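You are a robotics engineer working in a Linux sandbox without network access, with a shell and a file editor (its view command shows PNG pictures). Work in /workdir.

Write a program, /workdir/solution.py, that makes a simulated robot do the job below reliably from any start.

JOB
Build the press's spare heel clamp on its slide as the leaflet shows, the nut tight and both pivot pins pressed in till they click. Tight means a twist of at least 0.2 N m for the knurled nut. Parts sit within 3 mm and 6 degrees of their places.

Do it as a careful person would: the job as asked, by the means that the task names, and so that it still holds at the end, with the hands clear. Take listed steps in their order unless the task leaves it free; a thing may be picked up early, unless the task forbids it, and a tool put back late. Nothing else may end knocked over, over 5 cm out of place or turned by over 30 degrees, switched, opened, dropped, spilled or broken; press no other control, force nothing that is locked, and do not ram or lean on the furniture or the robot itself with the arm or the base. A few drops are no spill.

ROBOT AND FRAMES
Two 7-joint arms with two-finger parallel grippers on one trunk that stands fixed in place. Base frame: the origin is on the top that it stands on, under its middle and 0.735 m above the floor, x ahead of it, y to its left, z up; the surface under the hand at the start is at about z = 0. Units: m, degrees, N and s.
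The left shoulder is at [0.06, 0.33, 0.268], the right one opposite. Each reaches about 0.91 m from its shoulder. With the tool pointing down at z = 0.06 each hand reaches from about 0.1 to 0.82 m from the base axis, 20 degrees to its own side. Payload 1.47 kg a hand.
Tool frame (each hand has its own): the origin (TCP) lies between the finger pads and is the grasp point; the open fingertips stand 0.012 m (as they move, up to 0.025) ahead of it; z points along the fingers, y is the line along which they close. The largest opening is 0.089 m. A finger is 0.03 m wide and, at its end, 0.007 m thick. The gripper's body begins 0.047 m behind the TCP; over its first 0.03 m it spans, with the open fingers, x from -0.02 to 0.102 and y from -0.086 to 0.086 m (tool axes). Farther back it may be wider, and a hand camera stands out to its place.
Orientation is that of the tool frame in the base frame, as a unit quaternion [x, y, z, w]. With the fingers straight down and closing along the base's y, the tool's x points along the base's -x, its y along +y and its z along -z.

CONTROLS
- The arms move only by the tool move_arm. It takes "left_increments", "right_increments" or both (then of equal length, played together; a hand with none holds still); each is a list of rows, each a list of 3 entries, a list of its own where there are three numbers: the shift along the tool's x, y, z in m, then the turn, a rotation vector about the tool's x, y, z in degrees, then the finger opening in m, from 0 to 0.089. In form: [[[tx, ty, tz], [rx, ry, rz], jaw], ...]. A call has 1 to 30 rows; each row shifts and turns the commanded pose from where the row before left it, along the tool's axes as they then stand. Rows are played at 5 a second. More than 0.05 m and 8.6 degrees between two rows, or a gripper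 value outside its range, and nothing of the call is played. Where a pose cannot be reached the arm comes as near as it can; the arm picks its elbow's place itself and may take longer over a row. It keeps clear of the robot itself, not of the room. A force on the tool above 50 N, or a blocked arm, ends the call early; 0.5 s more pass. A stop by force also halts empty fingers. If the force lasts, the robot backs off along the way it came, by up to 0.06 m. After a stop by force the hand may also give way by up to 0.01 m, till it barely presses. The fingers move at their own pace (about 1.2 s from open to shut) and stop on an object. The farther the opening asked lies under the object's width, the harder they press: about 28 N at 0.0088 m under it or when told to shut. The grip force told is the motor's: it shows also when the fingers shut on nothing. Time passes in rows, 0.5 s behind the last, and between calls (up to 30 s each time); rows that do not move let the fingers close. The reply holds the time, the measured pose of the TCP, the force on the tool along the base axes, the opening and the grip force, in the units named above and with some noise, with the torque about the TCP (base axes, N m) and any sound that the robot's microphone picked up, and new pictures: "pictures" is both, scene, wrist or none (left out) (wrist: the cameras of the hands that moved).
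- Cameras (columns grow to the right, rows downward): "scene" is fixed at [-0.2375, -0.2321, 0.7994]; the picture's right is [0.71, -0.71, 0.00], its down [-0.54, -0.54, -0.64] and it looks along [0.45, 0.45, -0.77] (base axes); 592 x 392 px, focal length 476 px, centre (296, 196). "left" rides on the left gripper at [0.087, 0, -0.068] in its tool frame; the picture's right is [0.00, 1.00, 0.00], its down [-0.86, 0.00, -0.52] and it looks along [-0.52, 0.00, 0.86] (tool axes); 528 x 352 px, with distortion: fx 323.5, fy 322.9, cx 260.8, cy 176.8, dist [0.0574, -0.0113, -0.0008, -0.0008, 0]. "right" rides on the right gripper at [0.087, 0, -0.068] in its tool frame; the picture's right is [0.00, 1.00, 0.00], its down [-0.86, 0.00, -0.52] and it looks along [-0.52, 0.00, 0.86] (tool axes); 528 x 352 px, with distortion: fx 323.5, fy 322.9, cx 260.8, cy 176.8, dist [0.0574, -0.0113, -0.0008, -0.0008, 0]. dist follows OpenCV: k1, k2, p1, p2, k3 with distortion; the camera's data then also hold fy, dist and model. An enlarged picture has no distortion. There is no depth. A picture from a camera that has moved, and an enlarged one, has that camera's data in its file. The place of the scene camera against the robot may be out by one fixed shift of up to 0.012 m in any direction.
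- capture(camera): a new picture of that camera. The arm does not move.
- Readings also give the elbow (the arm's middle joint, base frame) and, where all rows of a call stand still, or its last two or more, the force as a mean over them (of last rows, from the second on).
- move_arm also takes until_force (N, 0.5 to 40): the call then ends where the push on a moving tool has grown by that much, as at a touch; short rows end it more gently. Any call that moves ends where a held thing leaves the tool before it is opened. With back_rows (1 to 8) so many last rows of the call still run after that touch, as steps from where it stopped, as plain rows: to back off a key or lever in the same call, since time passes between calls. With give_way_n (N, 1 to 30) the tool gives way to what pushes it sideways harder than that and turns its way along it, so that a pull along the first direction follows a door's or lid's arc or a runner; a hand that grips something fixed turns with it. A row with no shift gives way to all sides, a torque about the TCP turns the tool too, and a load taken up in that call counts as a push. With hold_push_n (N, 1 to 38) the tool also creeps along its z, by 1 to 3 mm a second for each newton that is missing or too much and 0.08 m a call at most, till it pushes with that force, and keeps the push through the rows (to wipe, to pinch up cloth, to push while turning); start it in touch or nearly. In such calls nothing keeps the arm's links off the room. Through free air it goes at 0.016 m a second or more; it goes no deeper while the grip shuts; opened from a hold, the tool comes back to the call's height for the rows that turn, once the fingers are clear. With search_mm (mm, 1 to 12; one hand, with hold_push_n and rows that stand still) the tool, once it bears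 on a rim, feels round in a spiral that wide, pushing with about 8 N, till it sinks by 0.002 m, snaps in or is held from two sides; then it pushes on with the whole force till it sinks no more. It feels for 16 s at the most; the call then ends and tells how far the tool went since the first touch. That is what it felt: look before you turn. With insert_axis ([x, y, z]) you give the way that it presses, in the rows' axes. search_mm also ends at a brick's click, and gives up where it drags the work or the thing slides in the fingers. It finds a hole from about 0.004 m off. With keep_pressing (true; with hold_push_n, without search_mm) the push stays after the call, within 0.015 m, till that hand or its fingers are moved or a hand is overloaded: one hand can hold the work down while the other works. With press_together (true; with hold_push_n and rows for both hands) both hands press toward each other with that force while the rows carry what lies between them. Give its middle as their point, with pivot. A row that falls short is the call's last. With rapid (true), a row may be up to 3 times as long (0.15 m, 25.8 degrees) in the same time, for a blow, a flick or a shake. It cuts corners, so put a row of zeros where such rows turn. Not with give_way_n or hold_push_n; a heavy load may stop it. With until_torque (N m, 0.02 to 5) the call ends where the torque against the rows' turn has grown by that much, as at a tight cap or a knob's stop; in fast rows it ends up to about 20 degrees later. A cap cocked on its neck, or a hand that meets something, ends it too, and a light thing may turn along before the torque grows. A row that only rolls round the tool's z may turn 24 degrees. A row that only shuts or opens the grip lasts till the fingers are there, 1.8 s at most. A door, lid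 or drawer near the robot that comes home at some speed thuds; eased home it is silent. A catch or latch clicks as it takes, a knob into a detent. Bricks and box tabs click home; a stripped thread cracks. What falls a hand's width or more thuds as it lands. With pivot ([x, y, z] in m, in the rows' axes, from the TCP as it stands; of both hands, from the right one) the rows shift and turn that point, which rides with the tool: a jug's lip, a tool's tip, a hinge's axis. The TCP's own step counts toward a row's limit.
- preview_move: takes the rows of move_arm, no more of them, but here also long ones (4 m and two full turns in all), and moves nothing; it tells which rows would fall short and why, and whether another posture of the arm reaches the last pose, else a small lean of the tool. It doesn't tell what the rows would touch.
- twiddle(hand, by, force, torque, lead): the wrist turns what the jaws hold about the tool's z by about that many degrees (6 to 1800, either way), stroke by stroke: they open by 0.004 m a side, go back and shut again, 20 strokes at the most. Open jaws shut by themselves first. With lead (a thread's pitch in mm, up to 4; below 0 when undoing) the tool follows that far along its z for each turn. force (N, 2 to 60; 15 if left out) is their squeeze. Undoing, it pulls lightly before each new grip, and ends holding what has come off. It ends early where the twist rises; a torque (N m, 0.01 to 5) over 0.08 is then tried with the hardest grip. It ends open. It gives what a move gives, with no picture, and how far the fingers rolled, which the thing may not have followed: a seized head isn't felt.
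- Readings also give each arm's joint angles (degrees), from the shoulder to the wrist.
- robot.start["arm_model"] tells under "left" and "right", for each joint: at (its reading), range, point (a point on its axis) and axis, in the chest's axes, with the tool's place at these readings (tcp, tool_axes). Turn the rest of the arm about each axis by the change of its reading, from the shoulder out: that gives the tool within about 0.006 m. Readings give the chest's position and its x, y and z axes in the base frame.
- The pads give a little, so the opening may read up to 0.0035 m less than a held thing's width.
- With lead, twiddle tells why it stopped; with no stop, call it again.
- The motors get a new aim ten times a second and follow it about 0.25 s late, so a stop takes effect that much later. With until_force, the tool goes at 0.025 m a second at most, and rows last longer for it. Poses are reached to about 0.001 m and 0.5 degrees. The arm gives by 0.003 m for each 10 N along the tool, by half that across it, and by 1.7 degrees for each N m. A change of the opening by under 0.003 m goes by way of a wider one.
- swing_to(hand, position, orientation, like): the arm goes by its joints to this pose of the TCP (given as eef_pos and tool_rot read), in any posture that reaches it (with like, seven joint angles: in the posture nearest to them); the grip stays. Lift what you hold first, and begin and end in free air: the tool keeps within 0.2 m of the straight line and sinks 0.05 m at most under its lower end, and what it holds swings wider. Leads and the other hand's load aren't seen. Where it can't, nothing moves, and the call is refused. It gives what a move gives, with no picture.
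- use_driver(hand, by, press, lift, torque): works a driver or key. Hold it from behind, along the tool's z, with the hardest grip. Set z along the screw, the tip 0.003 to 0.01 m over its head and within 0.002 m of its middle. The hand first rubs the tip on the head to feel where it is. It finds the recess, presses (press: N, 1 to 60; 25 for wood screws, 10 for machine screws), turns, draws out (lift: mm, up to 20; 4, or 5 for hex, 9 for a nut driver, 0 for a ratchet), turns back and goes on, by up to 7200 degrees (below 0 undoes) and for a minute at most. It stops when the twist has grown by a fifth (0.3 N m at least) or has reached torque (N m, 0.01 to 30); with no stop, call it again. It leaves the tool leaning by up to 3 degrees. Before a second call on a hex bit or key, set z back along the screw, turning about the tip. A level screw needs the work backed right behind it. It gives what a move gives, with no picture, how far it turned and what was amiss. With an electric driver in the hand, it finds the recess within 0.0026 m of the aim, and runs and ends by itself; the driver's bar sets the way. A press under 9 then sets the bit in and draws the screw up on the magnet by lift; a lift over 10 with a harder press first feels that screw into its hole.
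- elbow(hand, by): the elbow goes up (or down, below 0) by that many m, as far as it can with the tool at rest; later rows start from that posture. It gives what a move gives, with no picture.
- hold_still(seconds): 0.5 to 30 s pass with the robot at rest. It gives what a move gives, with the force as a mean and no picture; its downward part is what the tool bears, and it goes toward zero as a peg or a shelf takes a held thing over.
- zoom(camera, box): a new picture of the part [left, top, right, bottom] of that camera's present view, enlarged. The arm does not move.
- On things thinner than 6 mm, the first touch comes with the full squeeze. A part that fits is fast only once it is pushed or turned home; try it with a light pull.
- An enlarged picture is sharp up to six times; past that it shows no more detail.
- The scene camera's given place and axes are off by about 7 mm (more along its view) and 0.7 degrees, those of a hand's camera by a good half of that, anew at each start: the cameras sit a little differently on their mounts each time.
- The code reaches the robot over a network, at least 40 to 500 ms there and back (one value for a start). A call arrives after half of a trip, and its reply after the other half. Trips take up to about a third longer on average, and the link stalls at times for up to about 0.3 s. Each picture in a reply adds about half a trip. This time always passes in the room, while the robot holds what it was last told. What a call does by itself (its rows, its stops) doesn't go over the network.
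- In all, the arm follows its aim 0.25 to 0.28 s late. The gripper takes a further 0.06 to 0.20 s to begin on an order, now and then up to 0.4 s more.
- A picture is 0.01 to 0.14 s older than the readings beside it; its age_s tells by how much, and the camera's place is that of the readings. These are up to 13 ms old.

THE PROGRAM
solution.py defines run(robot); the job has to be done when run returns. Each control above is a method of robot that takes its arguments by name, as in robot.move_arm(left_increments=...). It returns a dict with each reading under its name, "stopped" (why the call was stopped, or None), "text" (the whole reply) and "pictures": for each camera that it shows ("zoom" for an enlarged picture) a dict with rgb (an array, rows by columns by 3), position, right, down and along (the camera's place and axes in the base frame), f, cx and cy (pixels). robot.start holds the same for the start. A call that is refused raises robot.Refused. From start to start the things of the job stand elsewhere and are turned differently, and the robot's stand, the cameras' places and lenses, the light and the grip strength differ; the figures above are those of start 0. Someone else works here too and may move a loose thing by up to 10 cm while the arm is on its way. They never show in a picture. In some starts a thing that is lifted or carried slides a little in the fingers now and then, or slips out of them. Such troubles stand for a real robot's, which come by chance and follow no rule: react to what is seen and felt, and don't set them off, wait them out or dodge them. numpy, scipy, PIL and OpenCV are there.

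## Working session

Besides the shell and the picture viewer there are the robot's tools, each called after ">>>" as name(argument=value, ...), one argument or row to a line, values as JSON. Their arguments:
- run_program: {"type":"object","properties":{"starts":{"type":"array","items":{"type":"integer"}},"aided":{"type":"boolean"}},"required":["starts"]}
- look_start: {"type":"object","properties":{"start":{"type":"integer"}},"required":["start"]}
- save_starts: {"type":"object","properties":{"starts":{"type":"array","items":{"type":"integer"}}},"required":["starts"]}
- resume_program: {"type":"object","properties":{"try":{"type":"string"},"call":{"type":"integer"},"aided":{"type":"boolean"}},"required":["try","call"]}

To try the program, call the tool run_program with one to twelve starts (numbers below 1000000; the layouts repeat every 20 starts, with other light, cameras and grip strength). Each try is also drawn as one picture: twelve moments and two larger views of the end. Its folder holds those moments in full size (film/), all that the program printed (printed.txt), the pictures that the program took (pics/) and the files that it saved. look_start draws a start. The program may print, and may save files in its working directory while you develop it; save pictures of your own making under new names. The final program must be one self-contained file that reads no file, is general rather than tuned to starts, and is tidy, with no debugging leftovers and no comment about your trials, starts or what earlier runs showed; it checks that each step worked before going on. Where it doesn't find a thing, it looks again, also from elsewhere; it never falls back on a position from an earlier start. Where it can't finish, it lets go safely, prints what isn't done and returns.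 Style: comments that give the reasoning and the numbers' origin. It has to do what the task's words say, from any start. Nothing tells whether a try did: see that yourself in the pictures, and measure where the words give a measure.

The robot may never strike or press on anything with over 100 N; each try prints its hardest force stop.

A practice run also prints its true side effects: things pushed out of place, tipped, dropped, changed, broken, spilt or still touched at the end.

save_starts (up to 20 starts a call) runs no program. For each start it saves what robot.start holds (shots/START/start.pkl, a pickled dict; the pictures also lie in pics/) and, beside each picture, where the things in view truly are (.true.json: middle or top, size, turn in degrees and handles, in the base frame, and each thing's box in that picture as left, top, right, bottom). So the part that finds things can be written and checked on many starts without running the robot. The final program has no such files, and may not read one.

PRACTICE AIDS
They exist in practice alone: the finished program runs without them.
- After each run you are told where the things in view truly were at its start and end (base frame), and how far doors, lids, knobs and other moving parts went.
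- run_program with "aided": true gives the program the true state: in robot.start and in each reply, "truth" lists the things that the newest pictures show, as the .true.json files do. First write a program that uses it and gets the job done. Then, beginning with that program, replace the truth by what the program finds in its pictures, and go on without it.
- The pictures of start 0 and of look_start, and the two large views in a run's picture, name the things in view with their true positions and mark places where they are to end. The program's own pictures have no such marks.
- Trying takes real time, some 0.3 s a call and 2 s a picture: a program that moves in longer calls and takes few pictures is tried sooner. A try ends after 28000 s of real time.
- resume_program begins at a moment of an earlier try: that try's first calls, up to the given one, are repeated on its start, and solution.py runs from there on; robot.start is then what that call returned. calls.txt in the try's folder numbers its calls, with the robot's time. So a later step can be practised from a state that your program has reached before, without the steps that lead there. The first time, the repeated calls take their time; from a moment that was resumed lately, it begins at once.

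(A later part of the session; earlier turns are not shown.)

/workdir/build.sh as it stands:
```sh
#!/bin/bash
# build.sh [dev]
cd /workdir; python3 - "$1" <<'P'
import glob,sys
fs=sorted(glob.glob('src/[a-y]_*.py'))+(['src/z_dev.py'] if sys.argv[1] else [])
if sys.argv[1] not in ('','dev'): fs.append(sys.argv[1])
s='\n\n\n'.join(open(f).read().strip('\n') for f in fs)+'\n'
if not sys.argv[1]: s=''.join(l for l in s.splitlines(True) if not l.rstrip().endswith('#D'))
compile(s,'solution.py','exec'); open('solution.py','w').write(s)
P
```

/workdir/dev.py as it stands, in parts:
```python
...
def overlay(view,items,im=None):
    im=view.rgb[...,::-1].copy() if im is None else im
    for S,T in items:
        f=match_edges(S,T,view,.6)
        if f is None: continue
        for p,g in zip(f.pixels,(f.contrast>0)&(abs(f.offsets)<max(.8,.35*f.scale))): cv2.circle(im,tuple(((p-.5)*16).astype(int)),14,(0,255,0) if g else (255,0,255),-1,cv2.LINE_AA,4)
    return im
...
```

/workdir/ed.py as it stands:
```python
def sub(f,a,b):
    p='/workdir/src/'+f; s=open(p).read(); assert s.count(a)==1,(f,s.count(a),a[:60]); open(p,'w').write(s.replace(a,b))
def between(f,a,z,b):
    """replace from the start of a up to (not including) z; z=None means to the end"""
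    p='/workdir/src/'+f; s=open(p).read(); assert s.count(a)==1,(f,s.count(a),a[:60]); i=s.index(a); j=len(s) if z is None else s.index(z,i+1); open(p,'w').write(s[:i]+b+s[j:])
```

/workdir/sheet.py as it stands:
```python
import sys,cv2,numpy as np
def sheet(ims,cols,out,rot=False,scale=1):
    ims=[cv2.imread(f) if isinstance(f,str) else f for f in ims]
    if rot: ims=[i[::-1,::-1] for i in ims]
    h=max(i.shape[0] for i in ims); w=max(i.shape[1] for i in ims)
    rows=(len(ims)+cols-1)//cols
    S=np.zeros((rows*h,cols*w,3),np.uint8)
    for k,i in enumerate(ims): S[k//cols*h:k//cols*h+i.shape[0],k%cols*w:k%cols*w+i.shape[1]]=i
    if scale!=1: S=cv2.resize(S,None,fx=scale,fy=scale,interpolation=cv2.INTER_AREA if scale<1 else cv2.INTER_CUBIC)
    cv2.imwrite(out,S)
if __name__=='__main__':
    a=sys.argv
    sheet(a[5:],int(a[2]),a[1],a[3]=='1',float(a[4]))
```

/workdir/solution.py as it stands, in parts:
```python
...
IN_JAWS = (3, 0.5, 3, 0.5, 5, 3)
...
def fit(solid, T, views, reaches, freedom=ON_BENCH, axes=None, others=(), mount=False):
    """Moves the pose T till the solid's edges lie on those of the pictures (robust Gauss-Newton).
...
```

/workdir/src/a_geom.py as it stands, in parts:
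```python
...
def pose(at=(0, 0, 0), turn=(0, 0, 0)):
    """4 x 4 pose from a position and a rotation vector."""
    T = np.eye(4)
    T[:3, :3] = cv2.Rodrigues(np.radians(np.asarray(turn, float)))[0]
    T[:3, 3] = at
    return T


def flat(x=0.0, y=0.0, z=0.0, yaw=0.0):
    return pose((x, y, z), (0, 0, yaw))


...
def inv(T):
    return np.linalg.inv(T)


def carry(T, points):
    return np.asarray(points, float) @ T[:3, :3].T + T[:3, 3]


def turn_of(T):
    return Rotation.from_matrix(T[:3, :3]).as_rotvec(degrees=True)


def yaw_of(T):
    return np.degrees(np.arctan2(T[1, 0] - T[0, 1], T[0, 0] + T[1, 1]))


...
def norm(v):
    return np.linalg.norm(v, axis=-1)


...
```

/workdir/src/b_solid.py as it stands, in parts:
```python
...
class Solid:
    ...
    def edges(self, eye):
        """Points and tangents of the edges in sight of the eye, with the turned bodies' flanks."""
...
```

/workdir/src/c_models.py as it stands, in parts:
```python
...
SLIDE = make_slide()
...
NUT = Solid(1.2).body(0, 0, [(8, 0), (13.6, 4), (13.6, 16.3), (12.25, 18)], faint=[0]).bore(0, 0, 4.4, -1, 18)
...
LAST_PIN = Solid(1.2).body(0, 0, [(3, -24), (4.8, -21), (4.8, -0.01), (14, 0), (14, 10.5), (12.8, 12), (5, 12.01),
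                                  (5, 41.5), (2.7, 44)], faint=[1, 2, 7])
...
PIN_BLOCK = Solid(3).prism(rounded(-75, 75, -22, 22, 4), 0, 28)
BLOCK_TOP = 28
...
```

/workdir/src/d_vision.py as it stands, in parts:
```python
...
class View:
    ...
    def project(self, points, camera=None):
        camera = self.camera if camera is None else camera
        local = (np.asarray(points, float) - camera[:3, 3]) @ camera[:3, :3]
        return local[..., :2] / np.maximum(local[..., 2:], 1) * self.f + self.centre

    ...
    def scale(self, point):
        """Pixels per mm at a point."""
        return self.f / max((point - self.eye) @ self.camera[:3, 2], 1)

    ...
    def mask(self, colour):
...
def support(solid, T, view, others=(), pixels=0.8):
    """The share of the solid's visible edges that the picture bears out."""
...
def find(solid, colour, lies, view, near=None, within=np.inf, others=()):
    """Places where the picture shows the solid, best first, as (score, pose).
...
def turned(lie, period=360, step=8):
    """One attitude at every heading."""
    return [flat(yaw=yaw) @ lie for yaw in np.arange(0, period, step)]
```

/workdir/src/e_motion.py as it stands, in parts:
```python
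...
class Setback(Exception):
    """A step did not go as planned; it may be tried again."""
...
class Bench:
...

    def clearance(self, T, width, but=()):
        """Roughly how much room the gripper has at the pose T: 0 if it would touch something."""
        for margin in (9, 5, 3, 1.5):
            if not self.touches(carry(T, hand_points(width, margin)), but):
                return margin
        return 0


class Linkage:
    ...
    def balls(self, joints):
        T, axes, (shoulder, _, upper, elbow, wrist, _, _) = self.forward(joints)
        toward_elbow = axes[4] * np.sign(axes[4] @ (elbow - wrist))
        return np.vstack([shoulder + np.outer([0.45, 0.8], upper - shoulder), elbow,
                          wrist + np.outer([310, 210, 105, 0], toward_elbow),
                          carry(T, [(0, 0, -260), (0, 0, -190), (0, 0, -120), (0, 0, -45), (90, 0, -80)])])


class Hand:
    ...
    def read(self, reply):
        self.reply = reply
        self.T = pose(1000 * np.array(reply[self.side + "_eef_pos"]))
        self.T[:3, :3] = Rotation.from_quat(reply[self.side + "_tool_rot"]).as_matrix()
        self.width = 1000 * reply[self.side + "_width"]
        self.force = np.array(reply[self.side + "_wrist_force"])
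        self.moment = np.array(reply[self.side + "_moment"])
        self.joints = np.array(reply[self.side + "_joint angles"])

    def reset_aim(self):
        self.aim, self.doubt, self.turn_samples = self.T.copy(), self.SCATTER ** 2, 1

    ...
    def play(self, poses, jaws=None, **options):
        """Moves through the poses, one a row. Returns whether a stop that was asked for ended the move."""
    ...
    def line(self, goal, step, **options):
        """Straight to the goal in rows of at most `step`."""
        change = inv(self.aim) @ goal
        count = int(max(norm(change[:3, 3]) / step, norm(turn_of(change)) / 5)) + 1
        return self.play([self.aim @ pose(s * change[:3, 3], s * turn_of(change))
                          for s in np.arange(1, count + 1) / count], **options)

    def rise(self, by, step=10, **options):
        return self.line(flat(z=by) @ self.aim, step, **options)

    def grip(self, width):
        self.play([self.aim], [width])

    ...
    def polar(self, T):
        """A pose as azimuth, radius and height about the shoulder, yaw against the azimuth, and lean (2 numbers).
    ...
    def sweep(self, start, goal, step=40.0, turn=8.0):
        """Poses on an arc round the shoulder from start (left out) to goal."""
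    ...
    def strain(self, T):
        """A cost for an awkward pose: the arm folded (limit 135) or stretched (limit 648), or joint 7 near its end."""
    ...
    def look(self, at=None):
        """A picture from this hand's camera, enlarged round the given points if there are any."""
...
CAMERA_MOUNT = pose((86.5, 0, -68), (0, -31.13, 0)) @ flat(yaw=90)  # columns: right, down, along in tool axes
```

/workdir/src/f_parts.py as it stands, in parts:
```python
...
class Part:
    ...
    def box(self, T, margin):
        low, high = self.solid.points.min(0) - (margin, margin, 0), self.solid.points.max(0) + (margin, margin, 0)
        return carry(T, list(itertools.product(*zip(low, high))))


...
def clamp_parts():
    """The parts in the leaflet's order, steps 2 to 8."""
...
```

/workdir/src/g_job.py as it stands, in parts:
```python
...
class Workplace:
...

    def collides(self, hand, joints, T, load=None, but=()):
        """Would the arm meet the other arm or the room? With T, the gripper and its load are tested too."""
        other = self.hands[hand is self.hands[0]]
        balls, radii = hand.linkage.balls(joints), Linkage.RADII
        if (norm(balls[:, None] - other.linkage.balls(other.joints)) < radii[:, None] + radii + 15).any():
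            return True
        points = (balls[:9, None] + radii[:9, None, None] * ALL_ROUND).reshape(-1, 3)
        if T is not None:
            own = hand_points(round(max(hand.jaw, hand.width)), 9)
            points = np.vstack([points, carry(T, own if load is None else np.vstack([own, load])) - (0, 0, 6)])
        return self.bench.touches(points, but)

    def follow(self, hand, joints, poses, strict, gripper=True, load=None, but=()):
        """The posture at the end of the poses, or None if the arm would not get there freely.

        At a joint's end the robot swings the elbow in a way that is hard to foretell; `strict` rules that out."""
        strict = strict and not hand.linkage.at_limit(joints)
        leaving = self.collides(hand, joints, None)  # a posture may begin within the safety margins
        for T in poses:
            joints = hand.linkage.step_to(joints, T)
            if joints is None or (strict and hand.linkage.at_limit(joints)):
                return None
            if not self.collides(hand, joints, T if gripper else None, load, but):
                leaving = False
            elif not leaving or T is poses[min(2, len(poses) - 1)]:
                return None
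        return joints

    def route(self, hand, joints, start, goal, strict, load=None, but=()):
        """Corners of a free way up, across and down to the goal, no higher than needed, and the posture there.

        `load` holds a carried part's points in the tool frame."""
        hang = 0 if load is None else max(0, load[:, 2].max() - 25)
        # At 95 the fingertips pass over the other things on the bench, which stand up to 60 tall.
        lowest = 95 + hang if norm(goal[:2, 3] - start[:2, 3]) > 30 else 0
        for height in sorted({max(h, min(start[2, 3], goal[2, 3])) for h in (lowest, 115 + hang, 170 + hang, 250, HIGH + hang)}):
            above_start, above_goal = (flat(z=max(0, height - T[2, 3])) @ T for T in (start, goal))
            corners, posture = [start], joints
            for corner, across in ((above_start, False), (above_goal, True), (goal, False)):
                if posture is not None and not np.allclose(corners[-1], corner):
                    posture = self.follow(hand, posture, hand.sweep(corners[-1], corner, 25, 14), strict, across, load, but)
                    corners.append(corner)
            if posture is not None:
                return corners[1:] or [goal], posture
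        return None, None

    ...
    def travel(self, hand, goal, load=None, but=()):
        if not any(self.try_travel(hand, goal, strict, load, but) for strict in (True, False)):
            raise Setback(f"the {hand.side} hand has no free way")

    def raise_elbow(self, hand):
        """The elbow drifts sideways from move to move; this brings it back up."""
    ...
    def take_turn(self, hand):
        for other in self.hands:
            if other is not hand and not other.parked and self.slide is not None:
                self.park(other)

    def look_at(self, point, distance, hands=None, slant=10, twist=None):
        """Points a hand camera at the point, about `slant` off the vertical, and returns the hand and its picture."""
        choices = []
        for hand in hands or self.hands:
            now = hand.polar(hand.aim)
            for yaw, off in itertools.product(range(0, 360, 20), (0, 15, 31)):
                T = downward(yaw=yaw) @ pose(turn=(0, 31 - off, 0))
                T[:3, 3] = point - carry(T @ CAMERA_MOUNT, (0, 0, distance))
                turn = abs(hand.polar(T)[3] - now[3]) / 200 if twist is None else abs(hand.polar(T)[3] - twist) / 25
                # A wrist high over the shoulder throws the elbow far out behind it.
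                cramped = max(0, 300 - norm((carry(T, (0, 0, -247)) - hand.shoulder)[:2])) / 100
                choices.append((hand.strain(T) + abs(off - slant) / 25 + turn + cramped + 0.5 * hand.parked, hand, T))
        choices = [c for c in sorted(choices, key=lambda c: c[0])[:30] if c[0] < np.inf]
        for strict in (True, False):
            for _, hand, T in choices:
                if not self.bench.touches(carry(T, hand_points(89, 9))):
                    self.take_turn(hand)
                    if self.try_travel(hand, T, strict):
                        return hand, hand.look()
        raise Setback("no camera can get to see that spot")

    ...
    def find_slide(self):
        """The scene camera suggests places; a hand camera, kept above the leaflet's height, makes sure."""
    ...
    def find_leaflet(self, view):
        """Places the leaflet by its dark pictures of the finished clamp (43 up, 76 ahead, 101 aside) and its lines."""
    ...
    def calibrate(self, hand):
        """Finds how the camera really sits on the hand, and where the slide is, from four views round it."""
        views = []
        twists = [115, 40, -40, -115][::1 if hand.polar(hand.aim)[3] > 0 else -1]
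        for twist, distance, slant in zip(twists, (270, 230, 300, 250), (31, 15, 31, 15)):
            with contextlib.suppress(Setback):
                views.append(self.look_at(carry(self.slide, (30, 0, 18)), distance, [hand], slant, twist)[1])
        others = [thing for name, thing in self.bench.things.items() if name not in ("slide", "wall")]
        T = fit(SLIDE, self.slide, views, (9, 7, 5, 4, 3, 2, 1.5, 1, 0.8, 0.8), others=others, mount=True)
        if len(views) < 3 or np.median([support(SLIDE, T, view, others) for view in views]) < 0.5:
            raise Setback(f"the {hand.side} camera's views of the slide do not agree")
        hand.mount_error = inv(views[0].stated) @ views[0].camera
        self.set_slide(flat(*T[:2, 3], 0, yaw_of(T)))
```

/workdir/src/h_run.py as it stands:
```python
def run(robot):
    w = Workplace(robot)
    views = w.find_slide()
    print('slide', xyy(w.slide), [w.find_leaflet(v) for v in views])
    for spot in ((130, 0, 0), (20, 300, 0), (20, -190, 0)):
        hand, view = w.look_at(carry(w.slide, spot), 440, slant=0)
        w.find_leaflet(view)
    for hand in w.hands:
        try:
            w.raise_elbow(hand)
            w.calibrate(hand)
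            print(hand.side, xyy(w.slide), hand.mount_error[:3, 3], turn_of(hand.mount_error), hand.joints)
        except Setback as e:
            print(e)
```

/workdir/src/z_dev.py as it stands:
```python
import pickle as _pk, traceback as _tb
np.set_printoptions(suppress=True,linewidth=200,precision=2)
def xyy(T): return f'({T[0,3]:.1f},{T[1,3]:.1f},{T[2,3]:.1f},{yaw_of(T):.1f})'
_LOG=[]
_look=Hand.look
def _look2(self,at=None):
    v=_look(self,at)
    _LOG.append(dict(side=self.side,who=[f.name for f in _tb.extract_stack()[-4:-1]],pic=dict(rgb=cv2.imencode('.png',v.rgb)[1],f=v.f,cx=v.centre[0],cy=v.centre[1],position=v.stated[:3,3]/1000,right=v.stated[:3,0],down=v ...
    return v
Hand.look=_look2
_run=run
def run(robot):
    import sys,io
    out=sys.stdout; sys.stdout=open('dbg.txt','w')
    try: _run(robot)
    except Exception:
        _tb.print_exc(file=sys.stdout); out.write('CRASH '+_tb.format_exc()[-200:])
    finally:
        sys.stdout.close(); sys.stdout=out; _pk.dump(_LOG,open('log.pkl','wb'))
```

```bash
cd /workdir && python3 - <<'E'
from ed import *
sub('g_job.py',"def look_at(self, point, distance, hands=None, slant=10, twist=None):","def look_at(self, point, distance, hands=None, slant=10, twist=None, aside=0):")
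sub('g_job.py',"carry(T @ CAMERA_MOUNT, (0, 0, distance))","carry(T @ CAMERA_MOUNT, (aside, 0, distance))")
between('g_job.py','''        """Finds how the camera really sits''',"        others = [thing for","""        \"\"\"Finds how the camera really sits on the hand, and where the slide is, from five views round it.

        The slide lies now left, now right in the picture: that tells the camera's roll from the slide's heading.\"\"\"
        views = []
        twists = [115, 45, 0, -45, -115][::1 if hand.polar(hand.aim)[3] > 0 else -1]
        for twist, distance, slant, aside in zip(twists, (270, 300, 200, 300, 250), (31, 15, 31, 15, 25), (70, -100, 0, 100, -60)):
            with contextlib.suppress(Setback):
                views.append(self.look_at(carry(self.slide, (30, 0, 18)), distance, [hand], slant, twist, aside)[1])
""")
sub('g_job.py','''        others = [thing for name, thing in self.bench.things.items() if name not in ("slide", "wall")]
''','''        others = self.bench.around("slide")
''')
sub('e_motion.py','''    def clearance(self''','''    def around(self, name, T=None):
        """The things near enough to the named one to hide some of it."""
        place = (self.things[name][1] if T is None else T)[:2, 3]
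        return [(solid, T) for other, (solid, T) in self.things.items()
                if other not in (name, "wall", "leaflet") and norm(T[:2, 3] - place) < 200]

    def clearance(self''')
E
cat > src/h_assembly.py <<'E'
class Assembly(Workplace):
    """Fetches the parts and fits them."""

    def __init__(self, robot):
        super().__init__(robot)
        self.parts = clamp_parts()
        self.fitted = []

    # -- finding the parts

    def survey(self):
        views = self.find_slide()
        if not any(self.find_leaflet(view) for view in views):
            for y in (0, 130, -130):
                if self.find_leaflet(self.look_at(carry(self.slide, (150, y, 0)), 440, slant=0)[1]):
                    break
        for y in (-180, 290):
            view = self.look_at(carry(self.slide, (10, y, 0)), 420, slant=0)[1]
            for part in self.parts:
                self.sight(part, view)

    def sight(self, part, view):
        """Looks for the part in the picture and notes where it is."""
        known = self.bench.things.get(part.name, (None, None))[1]
        near, within = (carry(self.slide, (0, 60, 0)), 450) if known is None else (known[:3, 3], 130)
        found = []
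        if part.foot < 0:
            for score, block in find(PIN_BLOCK, "wood", turned(flat(), 180), view, near, within + 60)[:1]:
                if score > 0.65:
                    self.bench.things["pin block"] = (PIN_BLOCK, flat(*block[:2, 3], 0, yaw_of(block)))
            if "pin block" in self.bench.things:
                block = self.bench.things["pin block"]
                for x in (0,) if part.solid is LAST_PIN else (-52, 52):
                    T = fit(part.solid, block[1] @ flat(x, 0, BLOCK_TOP), [view], (4, 3, 2, 1.2, 0.8, 0.5), others=[block])
                    found.append((support(part.solid, T, view, [block]) + 0.1, T))
        else:
            lies = turned(flat(), part.symmetry) if part.symmetry else [flat()]
            found = [(score, flat(*T[:2, 3], 0, yaw_of(T))) for score, T in find(part.solid, part.colour, lies, view, near, within)]
        twins = [T for name, (solid, T) in self.bench.things.items() if solid is part.solid and name != part.name]
        found = [(score, T) for score, T in found if all(norm(T[:3, 3] - twin[:3, 3]) > 15 for twin in twins)
                 and carry(inv(self.slide), T[:3, 3])[0] < 230]
        score, T = max(found + [(0, None)], key=lambda entry: entry[0])
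        if score > 0.3: print('  sight', part.name, round(score, 2), xyy(T))  #D
        if score > 0.6:
            self.bench.things[part.name] = (part.solid, T)
        return score > 0.6

    # -- planning

    def tool_poses(self, hand, part, T, hold, opening):
        """(cost, tool pose) for the part at the pose T and the tool at `hold` in its frame, over its symmetries."""
        poses = []
        for spin in range(0, 360, part.symmetry or 15):
            tool = T @ flat(yaw=spin) @ hold
            cost = hand.strain(tool)
            room = self.bench.clearance(tool, opening, but=[part.name]) if cost < np.inf else 0
            if room:
                poses.append((cost + 4 / room, tool))
        return sorted(poses, key=lambda entry: entry[0])

    def load(self, part, held):
        return carry(held, part.solid.points[::3])

    def hover(self, part, put, height):
        return pose(self.slide[:3, :3] @ part.wide_berth + (0, 0, height)) @ put

    def plan(self, part):
        """The hand, and its poses for taking the part and for seating it."""
        lying, seat = self.bench.things[part.name][1], self.slide @ part.seat
        choices = []
        for hand, grasp in itertools.product(self.hands, part.grasps):
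            hold = grasp.tool(part.width)
            picks = self.tool_poses(hand, part, lying, hold, part.width + 14)[:5]
            puts = self.tool_poses(hand, part, seat, hold, part.width + 6)[:5] if picks else []
            for (pick_cost, pick), (put_cost, put) in itertools.product(picks, puts):
                swing = abs(hand.polar(pick)[3] - hand.polar(put)[3]) / 400
                choices.append((pick_cost + put_cost + grasp.cost + swing + 0.5 * hand.parked, hand, pick, put))
        choices.sort(key=lambda choice: choice[0])
        for strict in (True, False):
            for cost, hand, pick, put in choices[:40]:
                joints, start = hand.joints, hand.aim
                for low, height in ((pick, 70), (put, part.depth + 25)):
                    above = flat(z=height) @ low
                    if joints is not None:
                        joints, start = self.route(hand, joints, start, above, strict, but=[part.name], alone=True)[1], above
                    if joints is not None and self.follow(hand, joints, hand.sweep(above, low), strict, False, alone=True) is None:
                        joints = None
                if joints is not None:
                    print('  plan', hand.side, round(cost, 2), strict, hand.polar(pick).round(), hand.polar(put).round())  #D
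                    return hand, pick, put
        raise Setback(f"no hand can take the {part.name} to its place")

    # -- handling

    def pick(self, part):
        """Takes the part and lifts it clear. Returns the hand, the part's pose in it and the tool's pose at the seat."""
        for _ in range(4):
            hand, pick, put = self.plan(part)
            self.take_turn(hand)
            self.raise_elbow(hand)
            if hand.mount_error is None:
                self.calibrate(hand)
                print('  cal', hand.side, xyy(self.slide), hand.mount_error[:3, 3], turn_of(hand.mount_error))  #D
                continue
            before = self.bench.things[part.name][1]
            hand.jaw = part.width + 14
            self.travel(hand, flat(z=70) @ pick)
            if not self.sight(part, hand.look(part.box(before, 60 if part.foot < 0 else 20))) and not self.sight(part, hand.look()):
                raise Setback(f"the {part.name} is not where it was")
            lying = self.bench.things[part.name][1]
            lying = min((lying @ flat(yaw=spin) for spin in range(0, 360, part.symmetry or 1)), key=lambda T: norm(turn_of(inv(before) @ T)))
            change = inv(before) @ lying
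            if norm(change[:3, 3]) < 12 and norm(turn_of(change)) < 8:
                break
        else:
            raise Setback(f"the {part.name} keeps moving")
        pick = lying @ inv(before) @ pick
        hand.line(flat(z=30) @ pick, 12)
        if hand.line(pick, 4, until_force=6):
            hand.rise(50)
            raise Setback(f"the fingers met something on the way to the {part.name}")
        hand.grip(0)
        print('  grip', hand.width.round(1), 'miss', (inv(pick) @ hand.T)[:3, 3], hand.force, hand.reply[hand.side + '_finger_force'])  #D
        if abs(hand.width - part.width) > 3.5:
            hand.grip(part.width + 14)
            hand.rise(50)
            raise Setback(f"the fingers did not shut on the {part.name}")
        held = inv(hand.T) @ lying
        held[1, 3] = (inv(pick) @ lying)[1, 3]
        del self.bench.things[part.name]
        hand.rise(12 - part.foot, 5)
        return hand, held, put @ inv(pick) @ lying

    def see_held(self, hand, part, held, view):
        T = fit(part.solid, hand.T @ held, [view], (3, 2, 1.5, 1, 0.6, 0.4), IN_JAWS, hand.T @ flat(z=18))
        score = support(part.solid, T, view)
        print('  held', round(score, 2), (inv(hand.T) @ T)[:3, 3] - held[:3, 3], turn_of(inv(hand.T) @ T @ inv(held)))  #D
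        _LOG[-1]['items'] = [(part.name, T), ('slide', self.slide)]  #D
        return inv(hand.T) @ T

    def put(self, hand, part, held, seat):
        self.travel(hand, self.hover(part, seat @ inv(held), part.depth + 10), self.load(part, held))
        held = self.see_held(hand, part, held, hand.look(np.vstack([part.box(hand.T @ held, 8), part.box(seat, 8)])))
        goal = seat @ inv(held)
        hand.line(flat(z=part.depth + 3) @ goal, 3)
        print('  over', (hand.T[:3, 3] - goal[:3, 3]), turn_of(inv(goal) @ hand.T))  #D
        hand.line(flat(z=-3) @ goal, 1.5, until_force=5)
        print('  down', (hand.T[:3, 3] - goal[:3, 3]), hand.force, hand.moment, hand.reply.get('sound'))  #D
        if hand.T[2, 3] - goal[2, 3] > part.depth - 3:
            hand.play([hand.aim] * 3, hold_push_n=10, search_mm=3, insert_axis=(-hand.aim[2, :3]).tolist())
            print('  search', (hand.T[:3, 3] - goal[:3, 3]), hand.force, hand.moment, hand.reply['text'][:400])  #D
        return goal

    def release(self, hand, part, seat):
        hand.grip(part.width + 6)
        hand.rise(70)
        view = hand.look(part.box(seat, 15))
        others = self.bench.around(part.name, seat)
        T = fit(part.solid, seat, [view], (3, 2, 1.5, 1, 0.6, 0.4), (5, 5, 5, 3, 3, 5), others=others)
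        print('  placed', round(support(part.solid, T, view, others), 2), (inv(seat) @ T)[:3, 3], turn_of(inv(seat) @ T))  #D
        _LOG[-1]['items'] = [(part.name, T), ('slide', self.slide)]  #D
        self.bench.things[part.name] = (part.solid, seat)
E
git mv 2>/dev/null; rm src/h_run.py; cat > src/y_run.py <<'E'
def run(robot):
    w = Assembly(robot)
    w.survey()
    for part in w.parts[:4]:
        print(part.name, w.hands[0].reply['t'])
        hand, held, seat = w.pick(part)
        goal = w.put(hand, part, held, seat)
        if part.solid is NUT:
            print(hand.reply.keys())
            for k in range(3):
                r = robot.twiddle(hand=hand.side, by=15, lead=1.25)
                hand.read(r); hand.reset_aim()
                print('tw', hand.T[:3, 3] - goal[:3, 3], turn_of(inv(goal) @ hand.T), hand.width, r['text'] if k == 0 else r['text'][:300])
                hand.line(hand.aim @ flat(yaw=-turn_of(inv(goal) @ hand.T)[2]), 5)
        w.release(hand, part, seat)
E
python3 - <<'E'
from ed import *
sub('g_job.py',"def collides(self, hand, joints, T, load=None, but=()):","def collides(self, hand, joints, T, load=None, but=(), alone=False):")
sub('g_job.py',"        if (norm(balls[:, None]","        if not alone and (norm(balls[:, None]")
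sub('g_job.py',"gripper=True, load=None, but=()):","gripper=True, load=None, but=(), alone=False):")
sub('g_job.py',"leaving = self.collides(hand, joints, None)","leaving = self.collides(hand, joints, None, alone=alone)")
sub('g_job.py',"T if gripper else None, load, but):","T if gripper else None, load, but, alone):")
sub('g_job.py',"def route(self, hand, joints, start, goal, strict, load=None, but=()):","def route(self, hand, joints, start, goal, strict, load=None, but=(), alone=False):")
sub('g_job.py',"strict, across, load, but)","strict, across, load, but, alone)")
sub('e_motion.py','self.width = 1000 * reply[self.side + "_width"]','self.width = 1000 * np.float64(reply[self.side + "_width"])')
E
./build.sh dev
```

```text
(no output)
```

>>> run_program(
  starts=[0],
)

```text
start 0: the program ran to its end; ended at 124 s after 72 calls; force stops 0; side effects: none; picture: runs/010_start0/film.png
truly, at the start (base frame, m): height ring middle [0.233, -0.069, 0.006], turned 167.0 degrees; last pin middle [0.102, -0.1, 0.038], turned -165.0 degrees; heel band middle [0.219, 0.454, 0.018], turned -105.0 degrees; clamp arm middle [0.28, 0.231, 0.014], turned -98.0 degrees; clamp arm middle [0.273, 0.337, 0.014], turned -88.0 degrees; tie bar middle [0.315, -0.106, 0.005], turned -86.0 degrees; knurled nut middle [0.265, -0.142, 0.009], turned -143.0 degrees; pivot pin middle [0.089, -0.049, 0.024], turned -165.0 degrees; pivot pin middle [0.116, -0.15, 0.024], turned -165.0 degrees; heel clamp leaflet middle [0.537, 0.016, 0.133], turned -105.0 degrees
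truly, at the end (base frame, m): height ring middle [0.221, 0.085, 0.024], turned 166.0 degrees; last pin middle [0.22, 0.085, 0.04], turned -147.0 degrees; heel band middle [0.249, 0.447, 0.018], turned -107.0 degrees; clamp arm middle [0.28, 0.231, 0.014], turned -98.0 degrees; clamp arm middle [0.273, 0.337, 0.014], turned -88.0 degrees; tie bar middle [0.315, -0.106, 0.005], turned -86.0 degrees; knurled nut middle [0.265, -0.142, 0.009], turned -143.0 degrees; pivot pin middle [0.089, -0.049, 0.024], turned -165.0 degrees; pivot pin middle [0.116, -0.15, 0.024], turned -165.0 degrees; cedar toe block middle [0.298, -0.549, 0.026], turned -168.0 degrees; shoe tree leaflet middle [0.519, -0.47, 0.133], turned -90.0 degrees; cedar side wing middle [0.194, -0.572, 0.024], turned -43.0 degrees; brass tube middle [0.214, -0.39, 0.018], turned 180.0 degrees; brass tube middle [0.174, -0.39, 0.018], turned 180.0 degrees; tube rest middle [0.195, -0.39, 0.009], turned -90.0 degrees; cedar heel block middle [0.292, -0.256, 0.025], turned 4.0 degrees
CRASH ^^^^^^^^^^^^^^^^^^^^^^^^^^^^^^^^^^^^^^^^^^^^^^
  File "solution.py", line 663, in play
    raise Slipped("the part slipped out of the fingers")
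<run_path>.Slipped: the part slipped out of the fingers
```

```bash
cd /workdir && cat runs/010_start0/dbg.txt
```

```text
leaflet 0.99 (535.4,8.9,0.1,-15.3)
  sight height ring 0.92 (237.8,-72.4,0.0,10.1)
  sight last pin 0.88 (107.4,-103.5,28.0,116.5)
  sight knurled nut 0.88 (268.9,-145.4,0.0,-4.3)
  sight red arm 0.89 (266.9,234.8,0.0,-7.8)
  sight red arm's pivot pin 0.97 (120.7,-153.6,28.0,98.4)
  sight green arm's pivot pin 0.97 (94.1,-53.4,28.0,109.1)
  sight tie bar 0.97 (319.8,-109.4,0.0,94.5)
  sight heel band 0.89 (271.4,439.4,0.0,-15.5)
  sight red arm 0.94 (267.7,235.4,0.0,-8.6)
  sight green arm 0.85 (259.9,327.3,0.0,1.9)
height ring 27.0
  plan left 0.91 True [-66. 440.  27.   1.   0.   0.] [-57. 299.  43.  -3.   0.  -0.]
  cal left (220.2,85.0,0.0,-0.0) [-2.48 -3.99 -0.3 ] [ 0.11 -0.14 -0.46]
  plan left 0.91 True [-66. 440.  27.   1.   0.   0.] [-57. 293.  45.  -3.   0.   0.]
  sight height ring 0.94 (233.1,-68.9,0.0,6.9)
  grip 35.7 miss [ 0.87 -1.11 -0.78] [-0.1  0.1  0.6] 28.3
  held 1.0 [-0.23  0.17  0.68] [ 0.15 -0.19 -0.02]
  over [ 0.8  -0.06 11.21] [-0.31 -0.05  0.11]
  down [ 0.8  -0.46  7.31] [-0.2  0.7  0.2] [ 0.01 -0.02 -0.01] None
  search [ 0.5  -0.26 -1.89] [-0.1  0.7  0.7] [-0.03 -0.01  0.03] t: 77.7
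left_eef_pos: [0.2213, 0.0839, 0.0444]
left_tool_rot: [0.869, -0.495, 0.007, 0.002]
left_wrist_force: [-0.1, 0.7, 0.7]
left_mean force: [-1.17, 0.25, 5.59]
left_moment: [-0.03, -0.01, 0.03]
left_width: 0.0346
left_finger_force: 27.7
left_joint angles: [54.3, -10.7, 2.9, 165.2, 0.9, 24.7, -3.0]
left_elbow: [0.0562, 0.3319, 0.5667]
right_eef_pos: [0.3068, -0.5498, 0.3318]
right_tool_rot: [0.
  placed 0.95 [ 0.5   0.24 -0.38] [ 0.4  -0.06  0.26]
last pin 81.2
  plan left 0.93 True [-84. 436.  67.   5.  -0.  -0.] [-57. 293.  69.  -3.   0.   0.]
  sight last pin 0.63 (102.6,-101.0,28.0,99.4)
  grip 10.0 miss [-1.   -0.17 -0.16] [-0.6  0.3  0.2] 28.2
  held 0.75 [-0.79 -0.07 -2.52] [-0.01 -4.42 -0.15]
  over [-0.03  0.86 22.88] [-0.02  0.13 -0.11]
  down [-0.23 -0.24  3.38] [1.7 0.2 0.7] [-0.02 -0.04 -0.02] None
  placed 0.79 [ 1.05 -0.06 -0.88] [-0.48 -1.11  0.11]
heel band 108.8
  plan left 3.24 True [  32.  219.   45. -138.    0.    0.] [-50. 319.  63. -40.   0.   0.]
  sight heel band 0.88 (264.8,442.0,0.0,-15.0)
  grip 13.9 miss [-0.31 -0.04  1.12] [ 0.4 -0.8 -0.7] 27.8
Traceback (most recent call last):
  File "solution.py", line 1202, in run
    try: _run(robot)
         ~~~~^^^^^^^
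  File "solution.py", line 1177, in run
    goal = w.put(hand, part, held, seat)
  File "solution.py", line 1148, in put
    self.travel(hand, self.hover(part, seat @ inv(held), part.depth + 10), self.load(part, held))
    ~~~~~~~~~~~^^^^^^^^^^^^^^^^^^^^^^^^^^^^^^^^^^^^^^^^^^^^^^^^^^^^^^^^^^^^^^^^^^^^^^^^^^^^^^^^^^
  File "solution.py", line 891, in travel
    if not any(self.try_travel(hand, goal, strict, load, but) for strict in (True, False)):
           ~~~^^^^^^^^^^^^^^^^^^^^^^^^^^^^^^^^^^^^^^^^^^^^^^^^^^^^^^^^^^^^^^^^^^^^^^^^^^^^
  File "solution.py", line 891, in <genexpr>
    if not any(self.try_travel(hand, goal, strict, load, but) for strict in (True, False)):
               ~~~~~~~~~~~~~~~^^^^^^^^^^^^^^^^^^^^^^^^^^^^^^^
  File "solution.py", line 887, in try_travel
    hand.play([T for a, b in zip([hand.aim] + corners, corners) for T in hand.sweep(a, b, step)] + [goal])
    ~~~~~~~~~^^^^^^^^^^^^^^^^^^^^^^^^^^^^^^^^^^^^^^^^^^^^^^^^^^^^^^^^^^^^^^^^^^^^^^^^^^^^^^^^^^^^^^^^^^^^^
  File "solution.py", line 663, in play
    raise Slipped("the part slipped out of the fingers")
<run_path>.Slipped: the part slipped out of the fingers
```

View /workdir/runs/010_start0/film.png

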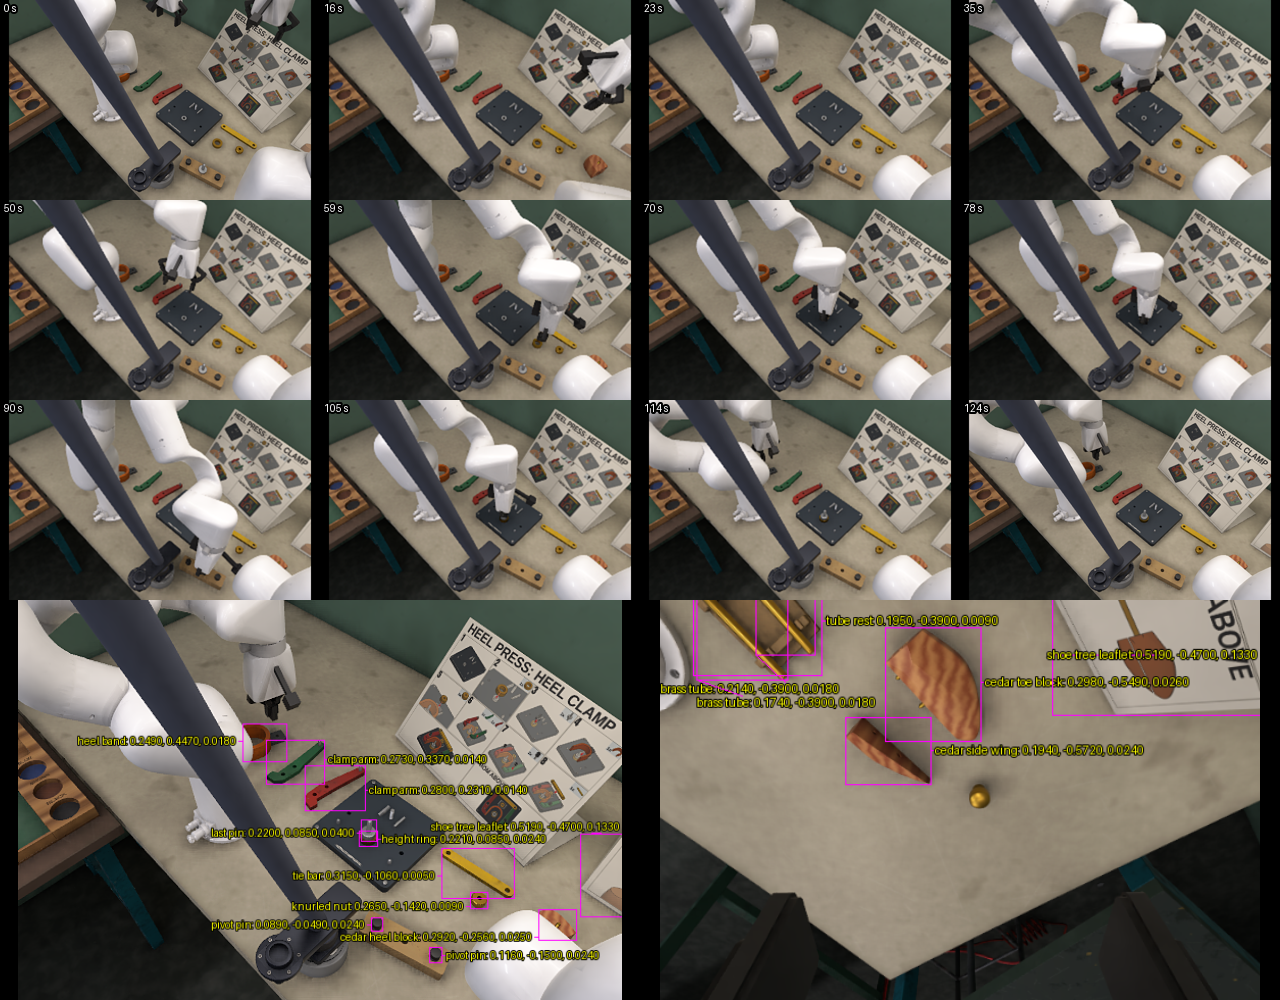

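```bash
cd /workdir && tail -8 runs/010_start0/calls.txt; cat runs/010_start0/printed.txt | tail -3; cat >> dev.py <<'E'
SOL={p.name:p.solid for p in clamp_parts()}; SOL['slide']=SLIDE; SOL['pin block']=PIN_BLOCK
def show(run,start,ks=None,cols=3,scale=1,out='/workdir/pics/a.png',plain=False):
    V=load(run,start); ims=[]
    for k in (range(len(V)) if ks is None else ks):
        v=V[k]; im=overlay(v,[] if plain else [(SOL[n],T) for n,T in v.l.get('items',[])])
        cv2.putText(im,f"{k%len(V)} {v.l['who'][-1]} t{v.l['t']:.0f}",(4,14),0,.5,(255,255,0),1); ims.append(im)
    sheet(ims,cols,out,scale=scale)
def index(run,start): print(' '.join(f"{k}:{v.l['who'][-1]}@{v.l['t']:.0f}" for k,v in enumerate(load(run,start))))
E
python3 -c "
from dev import *
index(10,0); show(10,0,range(-7,-1))"
```

```text
65 113.6 s move_arm
66 113.9 s zoom
67 115.8 s move_arm
68 118.2 s move_arm
69 119.7 s move_arm
70 121.1 s move_arm
71 121.6 s preview_move
72 123.9 s move_arm
  File "solution.py", line 663, in play
    raise Slipped("the part slipped out of the fingers")
<run_path>.Slipped: the part slipped out of the fingers
0:look_at@8 1:look_at@16 2:look_at@27 3:look_at@35 4:look_at@39 5:look_at@42 6:look_at@46 7:look_at@50 8:pick@59 9:put@70 10:release@81 11:pick@86 12:put@99 13:release@109 14:pick@114
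```

View /workdir/pics/a.png

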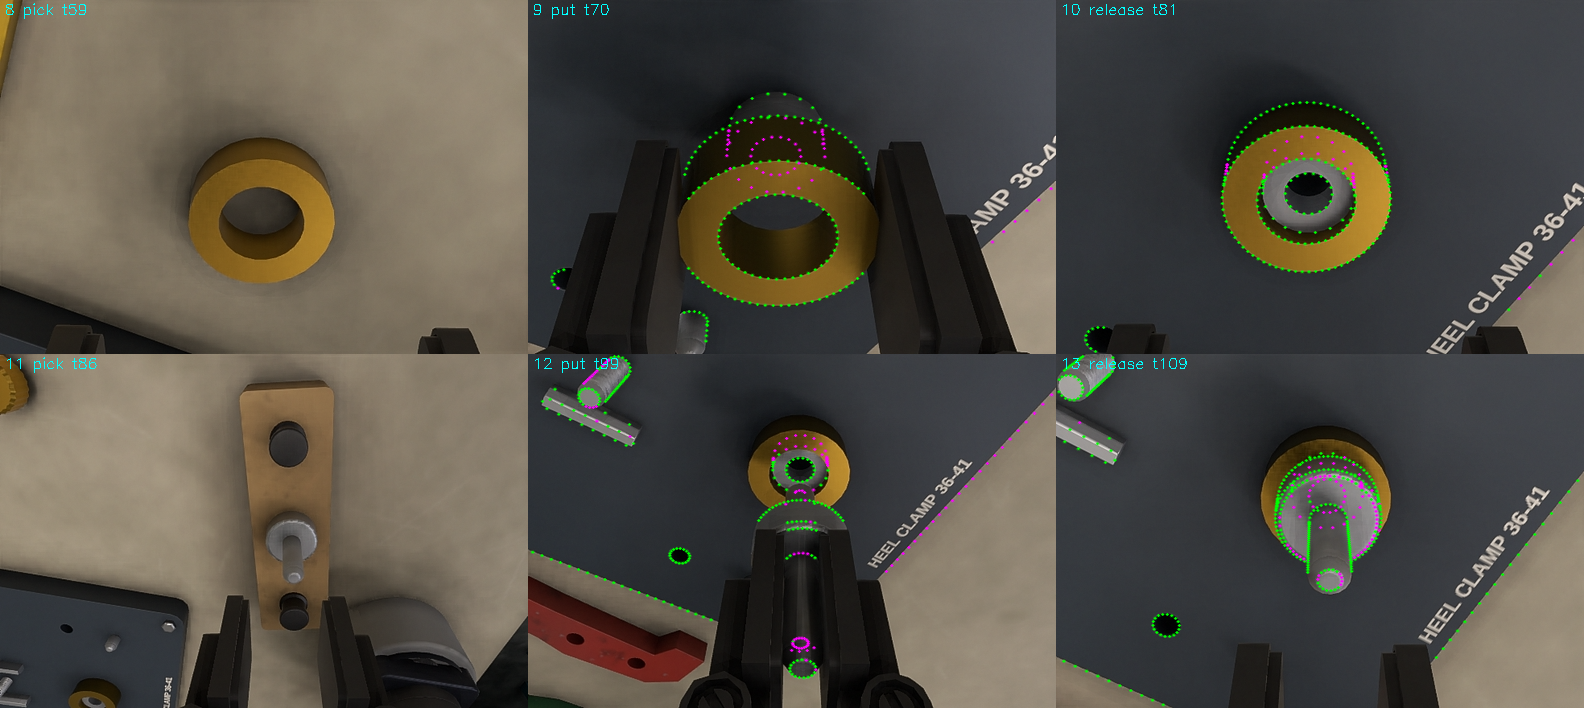

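```bash
cd /workdir && cat > src/y_run.py <<'E'
def short(r):
    return ' | '.join(l for l in r['text'].split('\n') if not any(l.startswith(k) for k in ('left_', 'right_', 'chest', 't:')) or 'mean' in l)


def run(robot):
    w = Assembly(robot)
    w.survey()
    for part in w.parts[:4]:
        print(part.name, w.hands[0].reply['t'])
        for k in range(3):
            was = w.bench.things[part.name]
            try:
                hand, held, seat = w.pick(part)
                goal = w.put(hand, part, held, seat)
                break
            except Slipped as e:
                print(e)
                w.bench.things[part.name] = was
        if part.solid is NUT:
            print(list(hand.reply.keys()))
            for k in range(12):
                hand.line(hand.aim @ flat(yaw=-15-turn_of(inv(goal) @ hand.T)[2]), 5)
                r = robot.twiddle(hand=hand.side, by=30, lead=1.25)
                hand.read(r); hand.reset_aim(); hand.jaw = 36
                print('tw', r['t'], hand.T[:3, 3] - goal[:3, 3], turn_of(inv(goal) @ hand.T), hand.width, short(r) if k < 2 else '')
            hand.line(hand.aim @ flat(yaw=-turn_of(inv(goal) @ hand.T)[2]), 5)
        w.release(hand, part, seat)
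E
sed -i "s/, hand.reply\['text'\]\[:400\])/, short(hand.reply))/; s/hand.reply.get('sound'))/short(hand.reply)[:60])/" src/h_assembly.py; ./build.sh dev
```

```text
(no output)
```

>>> run_program(
  starts=[0],
)

```text
start 0: the program ran to its end; ended at 86 s after 52 calls; force stops 0; side effects: none; picture: runs/011_start0/film.png
truly, at the start (base frame, m): height ring middle [0.233, -0.069, 0.006], turned 167.0 degrees; last pin middle [0.102, -0.1, 0.038], turned -165.0 degrees; heel band middle [0.219, 0.454, 0.018], turned -105.0 degrees; clamp arm middle [0.28, 0.231, 0.014], turned -98.0 degrees; clamp arm middle [0.273, 0.337, 0.014], turned -88.0 degrees; tie bar middle [0.315, -0.106, 0.005], turned -86.0 degrees; knurled nut middle [0.265, -0.142, 0.009], turned -143.0 degrees; pivot pin middle [0.089, -0.049, 0.024], turned -165.0 degrees; pivot pin middle [0.116, -0.15, 0.024], turned -165.0 degrees; heel clamp leaflet middle [0.537, 0.016, 0.133], turned -105.0 degrees
truly, at the end (base frame, m): height ring middle [0.221, 0.085, 0.024], turned 170.0 degrees; last pin middle [0.102, -0.1, 0.038], turned -165.0 degrees; heel band middle [0.219, 0.454, 0.018], turned -105.0 degrees; clamp arm middle [0.28, 0.231, 0.014], turned -98.0 degrees; clamp arm middle [0.273, 0.337, 0.014], turned -88.0 degrees; tie bar middle [0.315, -0.106, 0.005], turned -86.0 degrees; knurled nut middle [0.265, -0.142, 0.009], turned -143.0 degrees; pivot pin middle [0.089, -0.049, 0.024], turned -165.0 degrees; pivot pin middle [0.116, -0.15, 0.024], turned -165.0 degrees; pin block middle [0.102, -0.1, 0.014], turned -75.0 degrees; cedar heel block middle [0.292, -0.256, 0.025], turned 4.0 degrees; brass tube middle [0.174, -0.39, 0.018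], turned 180.0 degrees; cedar toe block middle [0.298, -0.549, 0.026], turned -168.0 degrees; tube rest middle [0.195, -0.39, 0.009], turned -90.0 degrees; brass tube middle [0.214, -0.39, 0.018], turned 180.0 degrees; shoe tree leaflet middle [0.519, -0.47, 0.133], turned -90.0 degrees
CRASH .pick(part)
                       ~~~~~~^^^^^^
  File "solution.py", line 1115, in pick
    raise Setback(f"the {part.name} is not where it was")
<run_path>.Setback: the last pin is not where it was
```

```bash
cd /workdir && tail -n +17 runs/011_start0/dbg.txt; python3 -c "
from dev import *
show(11,0,range(-6,0))"
```

```text
  grip 35.5 miss [-0.08 -0.82 -0.78] [-0.9  0.4  1.1] 28.1
  held 1.0 [-0.24 -0.14  0.44] [ 0.13 -0.33  0.03]
  over [ 0.92  0.18 11.36] [ 0.26 -0.13 -0.  ]
  down [ 1.12 -0.32  7.56] [-0.6 -0.3  0.2] [0.   0.03 0.  ] left joints allow a turn about the tool's z of: [220.0, -220
  search [-0.08  0.78 -1.84] [-0.7  0.5  1.8] [-0.03 -0.03 -0.02] left_mean force: [-0.56, 0.36, 5.85] | right_mean force: [0.04, -0.05, 0.01] | left joints allow a turn about the tool's z of: [180.0, -190.0] | the left tool went since the first touch: [-0.0011, 0.0015, -0.009] | stopped in row 3 (left hand): it sank and bears again, or is held from two sides; the commanded pose is now the measured one
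  placed 0.98 [ 0.87  0.32 -0.5 ] [0.35 0.05 0.52]
last pin 81.5
  plan left 0.92 True [-84. 436.  67.  -6.  -0.  -0.] [-57. 293.  69.  -3.   0.   0.]
  sight last pin 0.32 (92.9,-80.4,28.0,108.8)
Traceback (most recent call last):
  File "solution.py", line 1214, in run
    try: _run(robot)
         ~~~~^^^^^^^
  File "solution.py", line 1183, in run
    hand, held, seat = w.pick(part)
                       ~~~~~~^^^^^^
  File "solution.py", line 1115, in pick
    raise Setback(f"the {part.name} is not where it was")
<run_path>.Setback: the last pin is not where it was
```

View /workdir/pics/a.png

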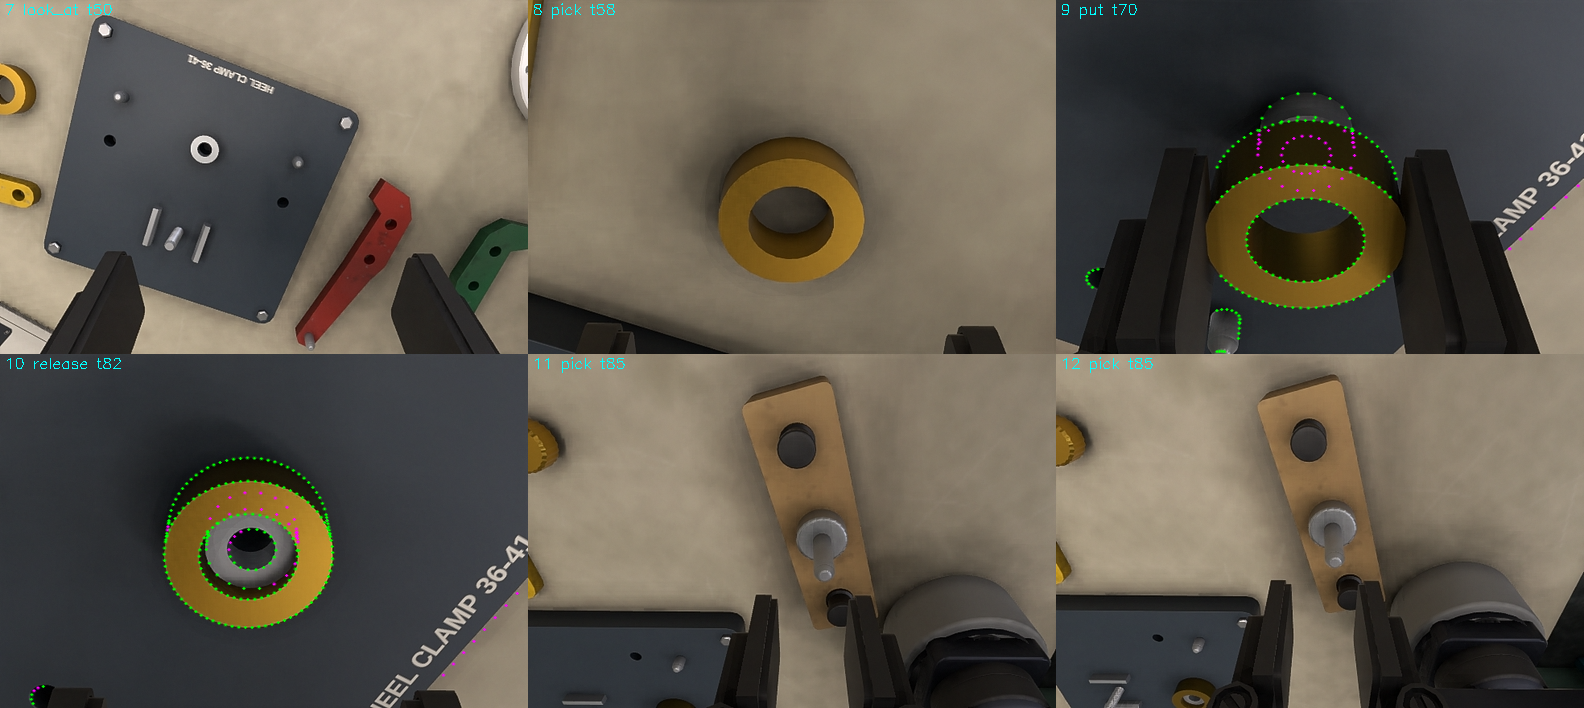

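```bash
cd /workdir && cat > t.py <<'E'
from dev import *
V=load(11,0); W=load(10,0)
ims=[]
for v in (V[11],):
    r=find(PIN_BLOCK,'wood',turned(flat(),180),v,np.array([102,-100,0]),190); print([(round(s,2),xyy(T)) for s,T in r])
    ims.append(overlay(v,[(PIN_BLOCK,r[0][1])])); ims.append(np.dstack([v.mask('wood')*255,v.mask('steel')*255,v.mask('black')*255]).astype(np.uint8))
    ims.append(overlay(v,[(PIN_BLOCK,flat(102.4,-99.7,0,-75))]))
def crop(v,S,T,at,h,k=None):
    p=v.project(np.array(at,float)); s=v.scale(np.array(at,float)); r=h*s; k=176/r
    M=np.array([[k,0,264-k*p[0]+.5*k-.5],[0,k,176-k*p[1]+.5*k-.5]]); im=cv2.warpAffine(v.rgb[...,::-1],M,(528,352),flags=cv2.INTER_CUBIC); im=np.clip(im*1.5,0,255).astype(np.uint8)
    pts,_=S.edges(carry(inv(T),v.eye))
    for q in v.project(carry(T,pts)): cv2.circle(im,tuple((((q-p)*k+(264,176)-.5)*16).astype(int)),12,(0,255,0),-1,cv2.LINE_AA,4)
    return im
ims.append(crop(V[11],LAST_PIN,flat(102.4,-99.7,28),(102,-100,45),28))
ims.append(crop(W[13],LAST_PIN,flat(220.2,85,30),(220,85,47),28))
ims.append(crop(W[12],LAST_PIN,W[12].l['items'][0][1],carry(W[12].l['items'][0][1],(0,0,0)),22))
sheet(ims,3,'pics/a.png')
E
python3 t.py; sed -n '/^def crop/,/return im/p' t.py >> dev.py
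```

```text
[(np.float64(0.67), '(97.6,-80.6,-0.2,104.9)')]
```

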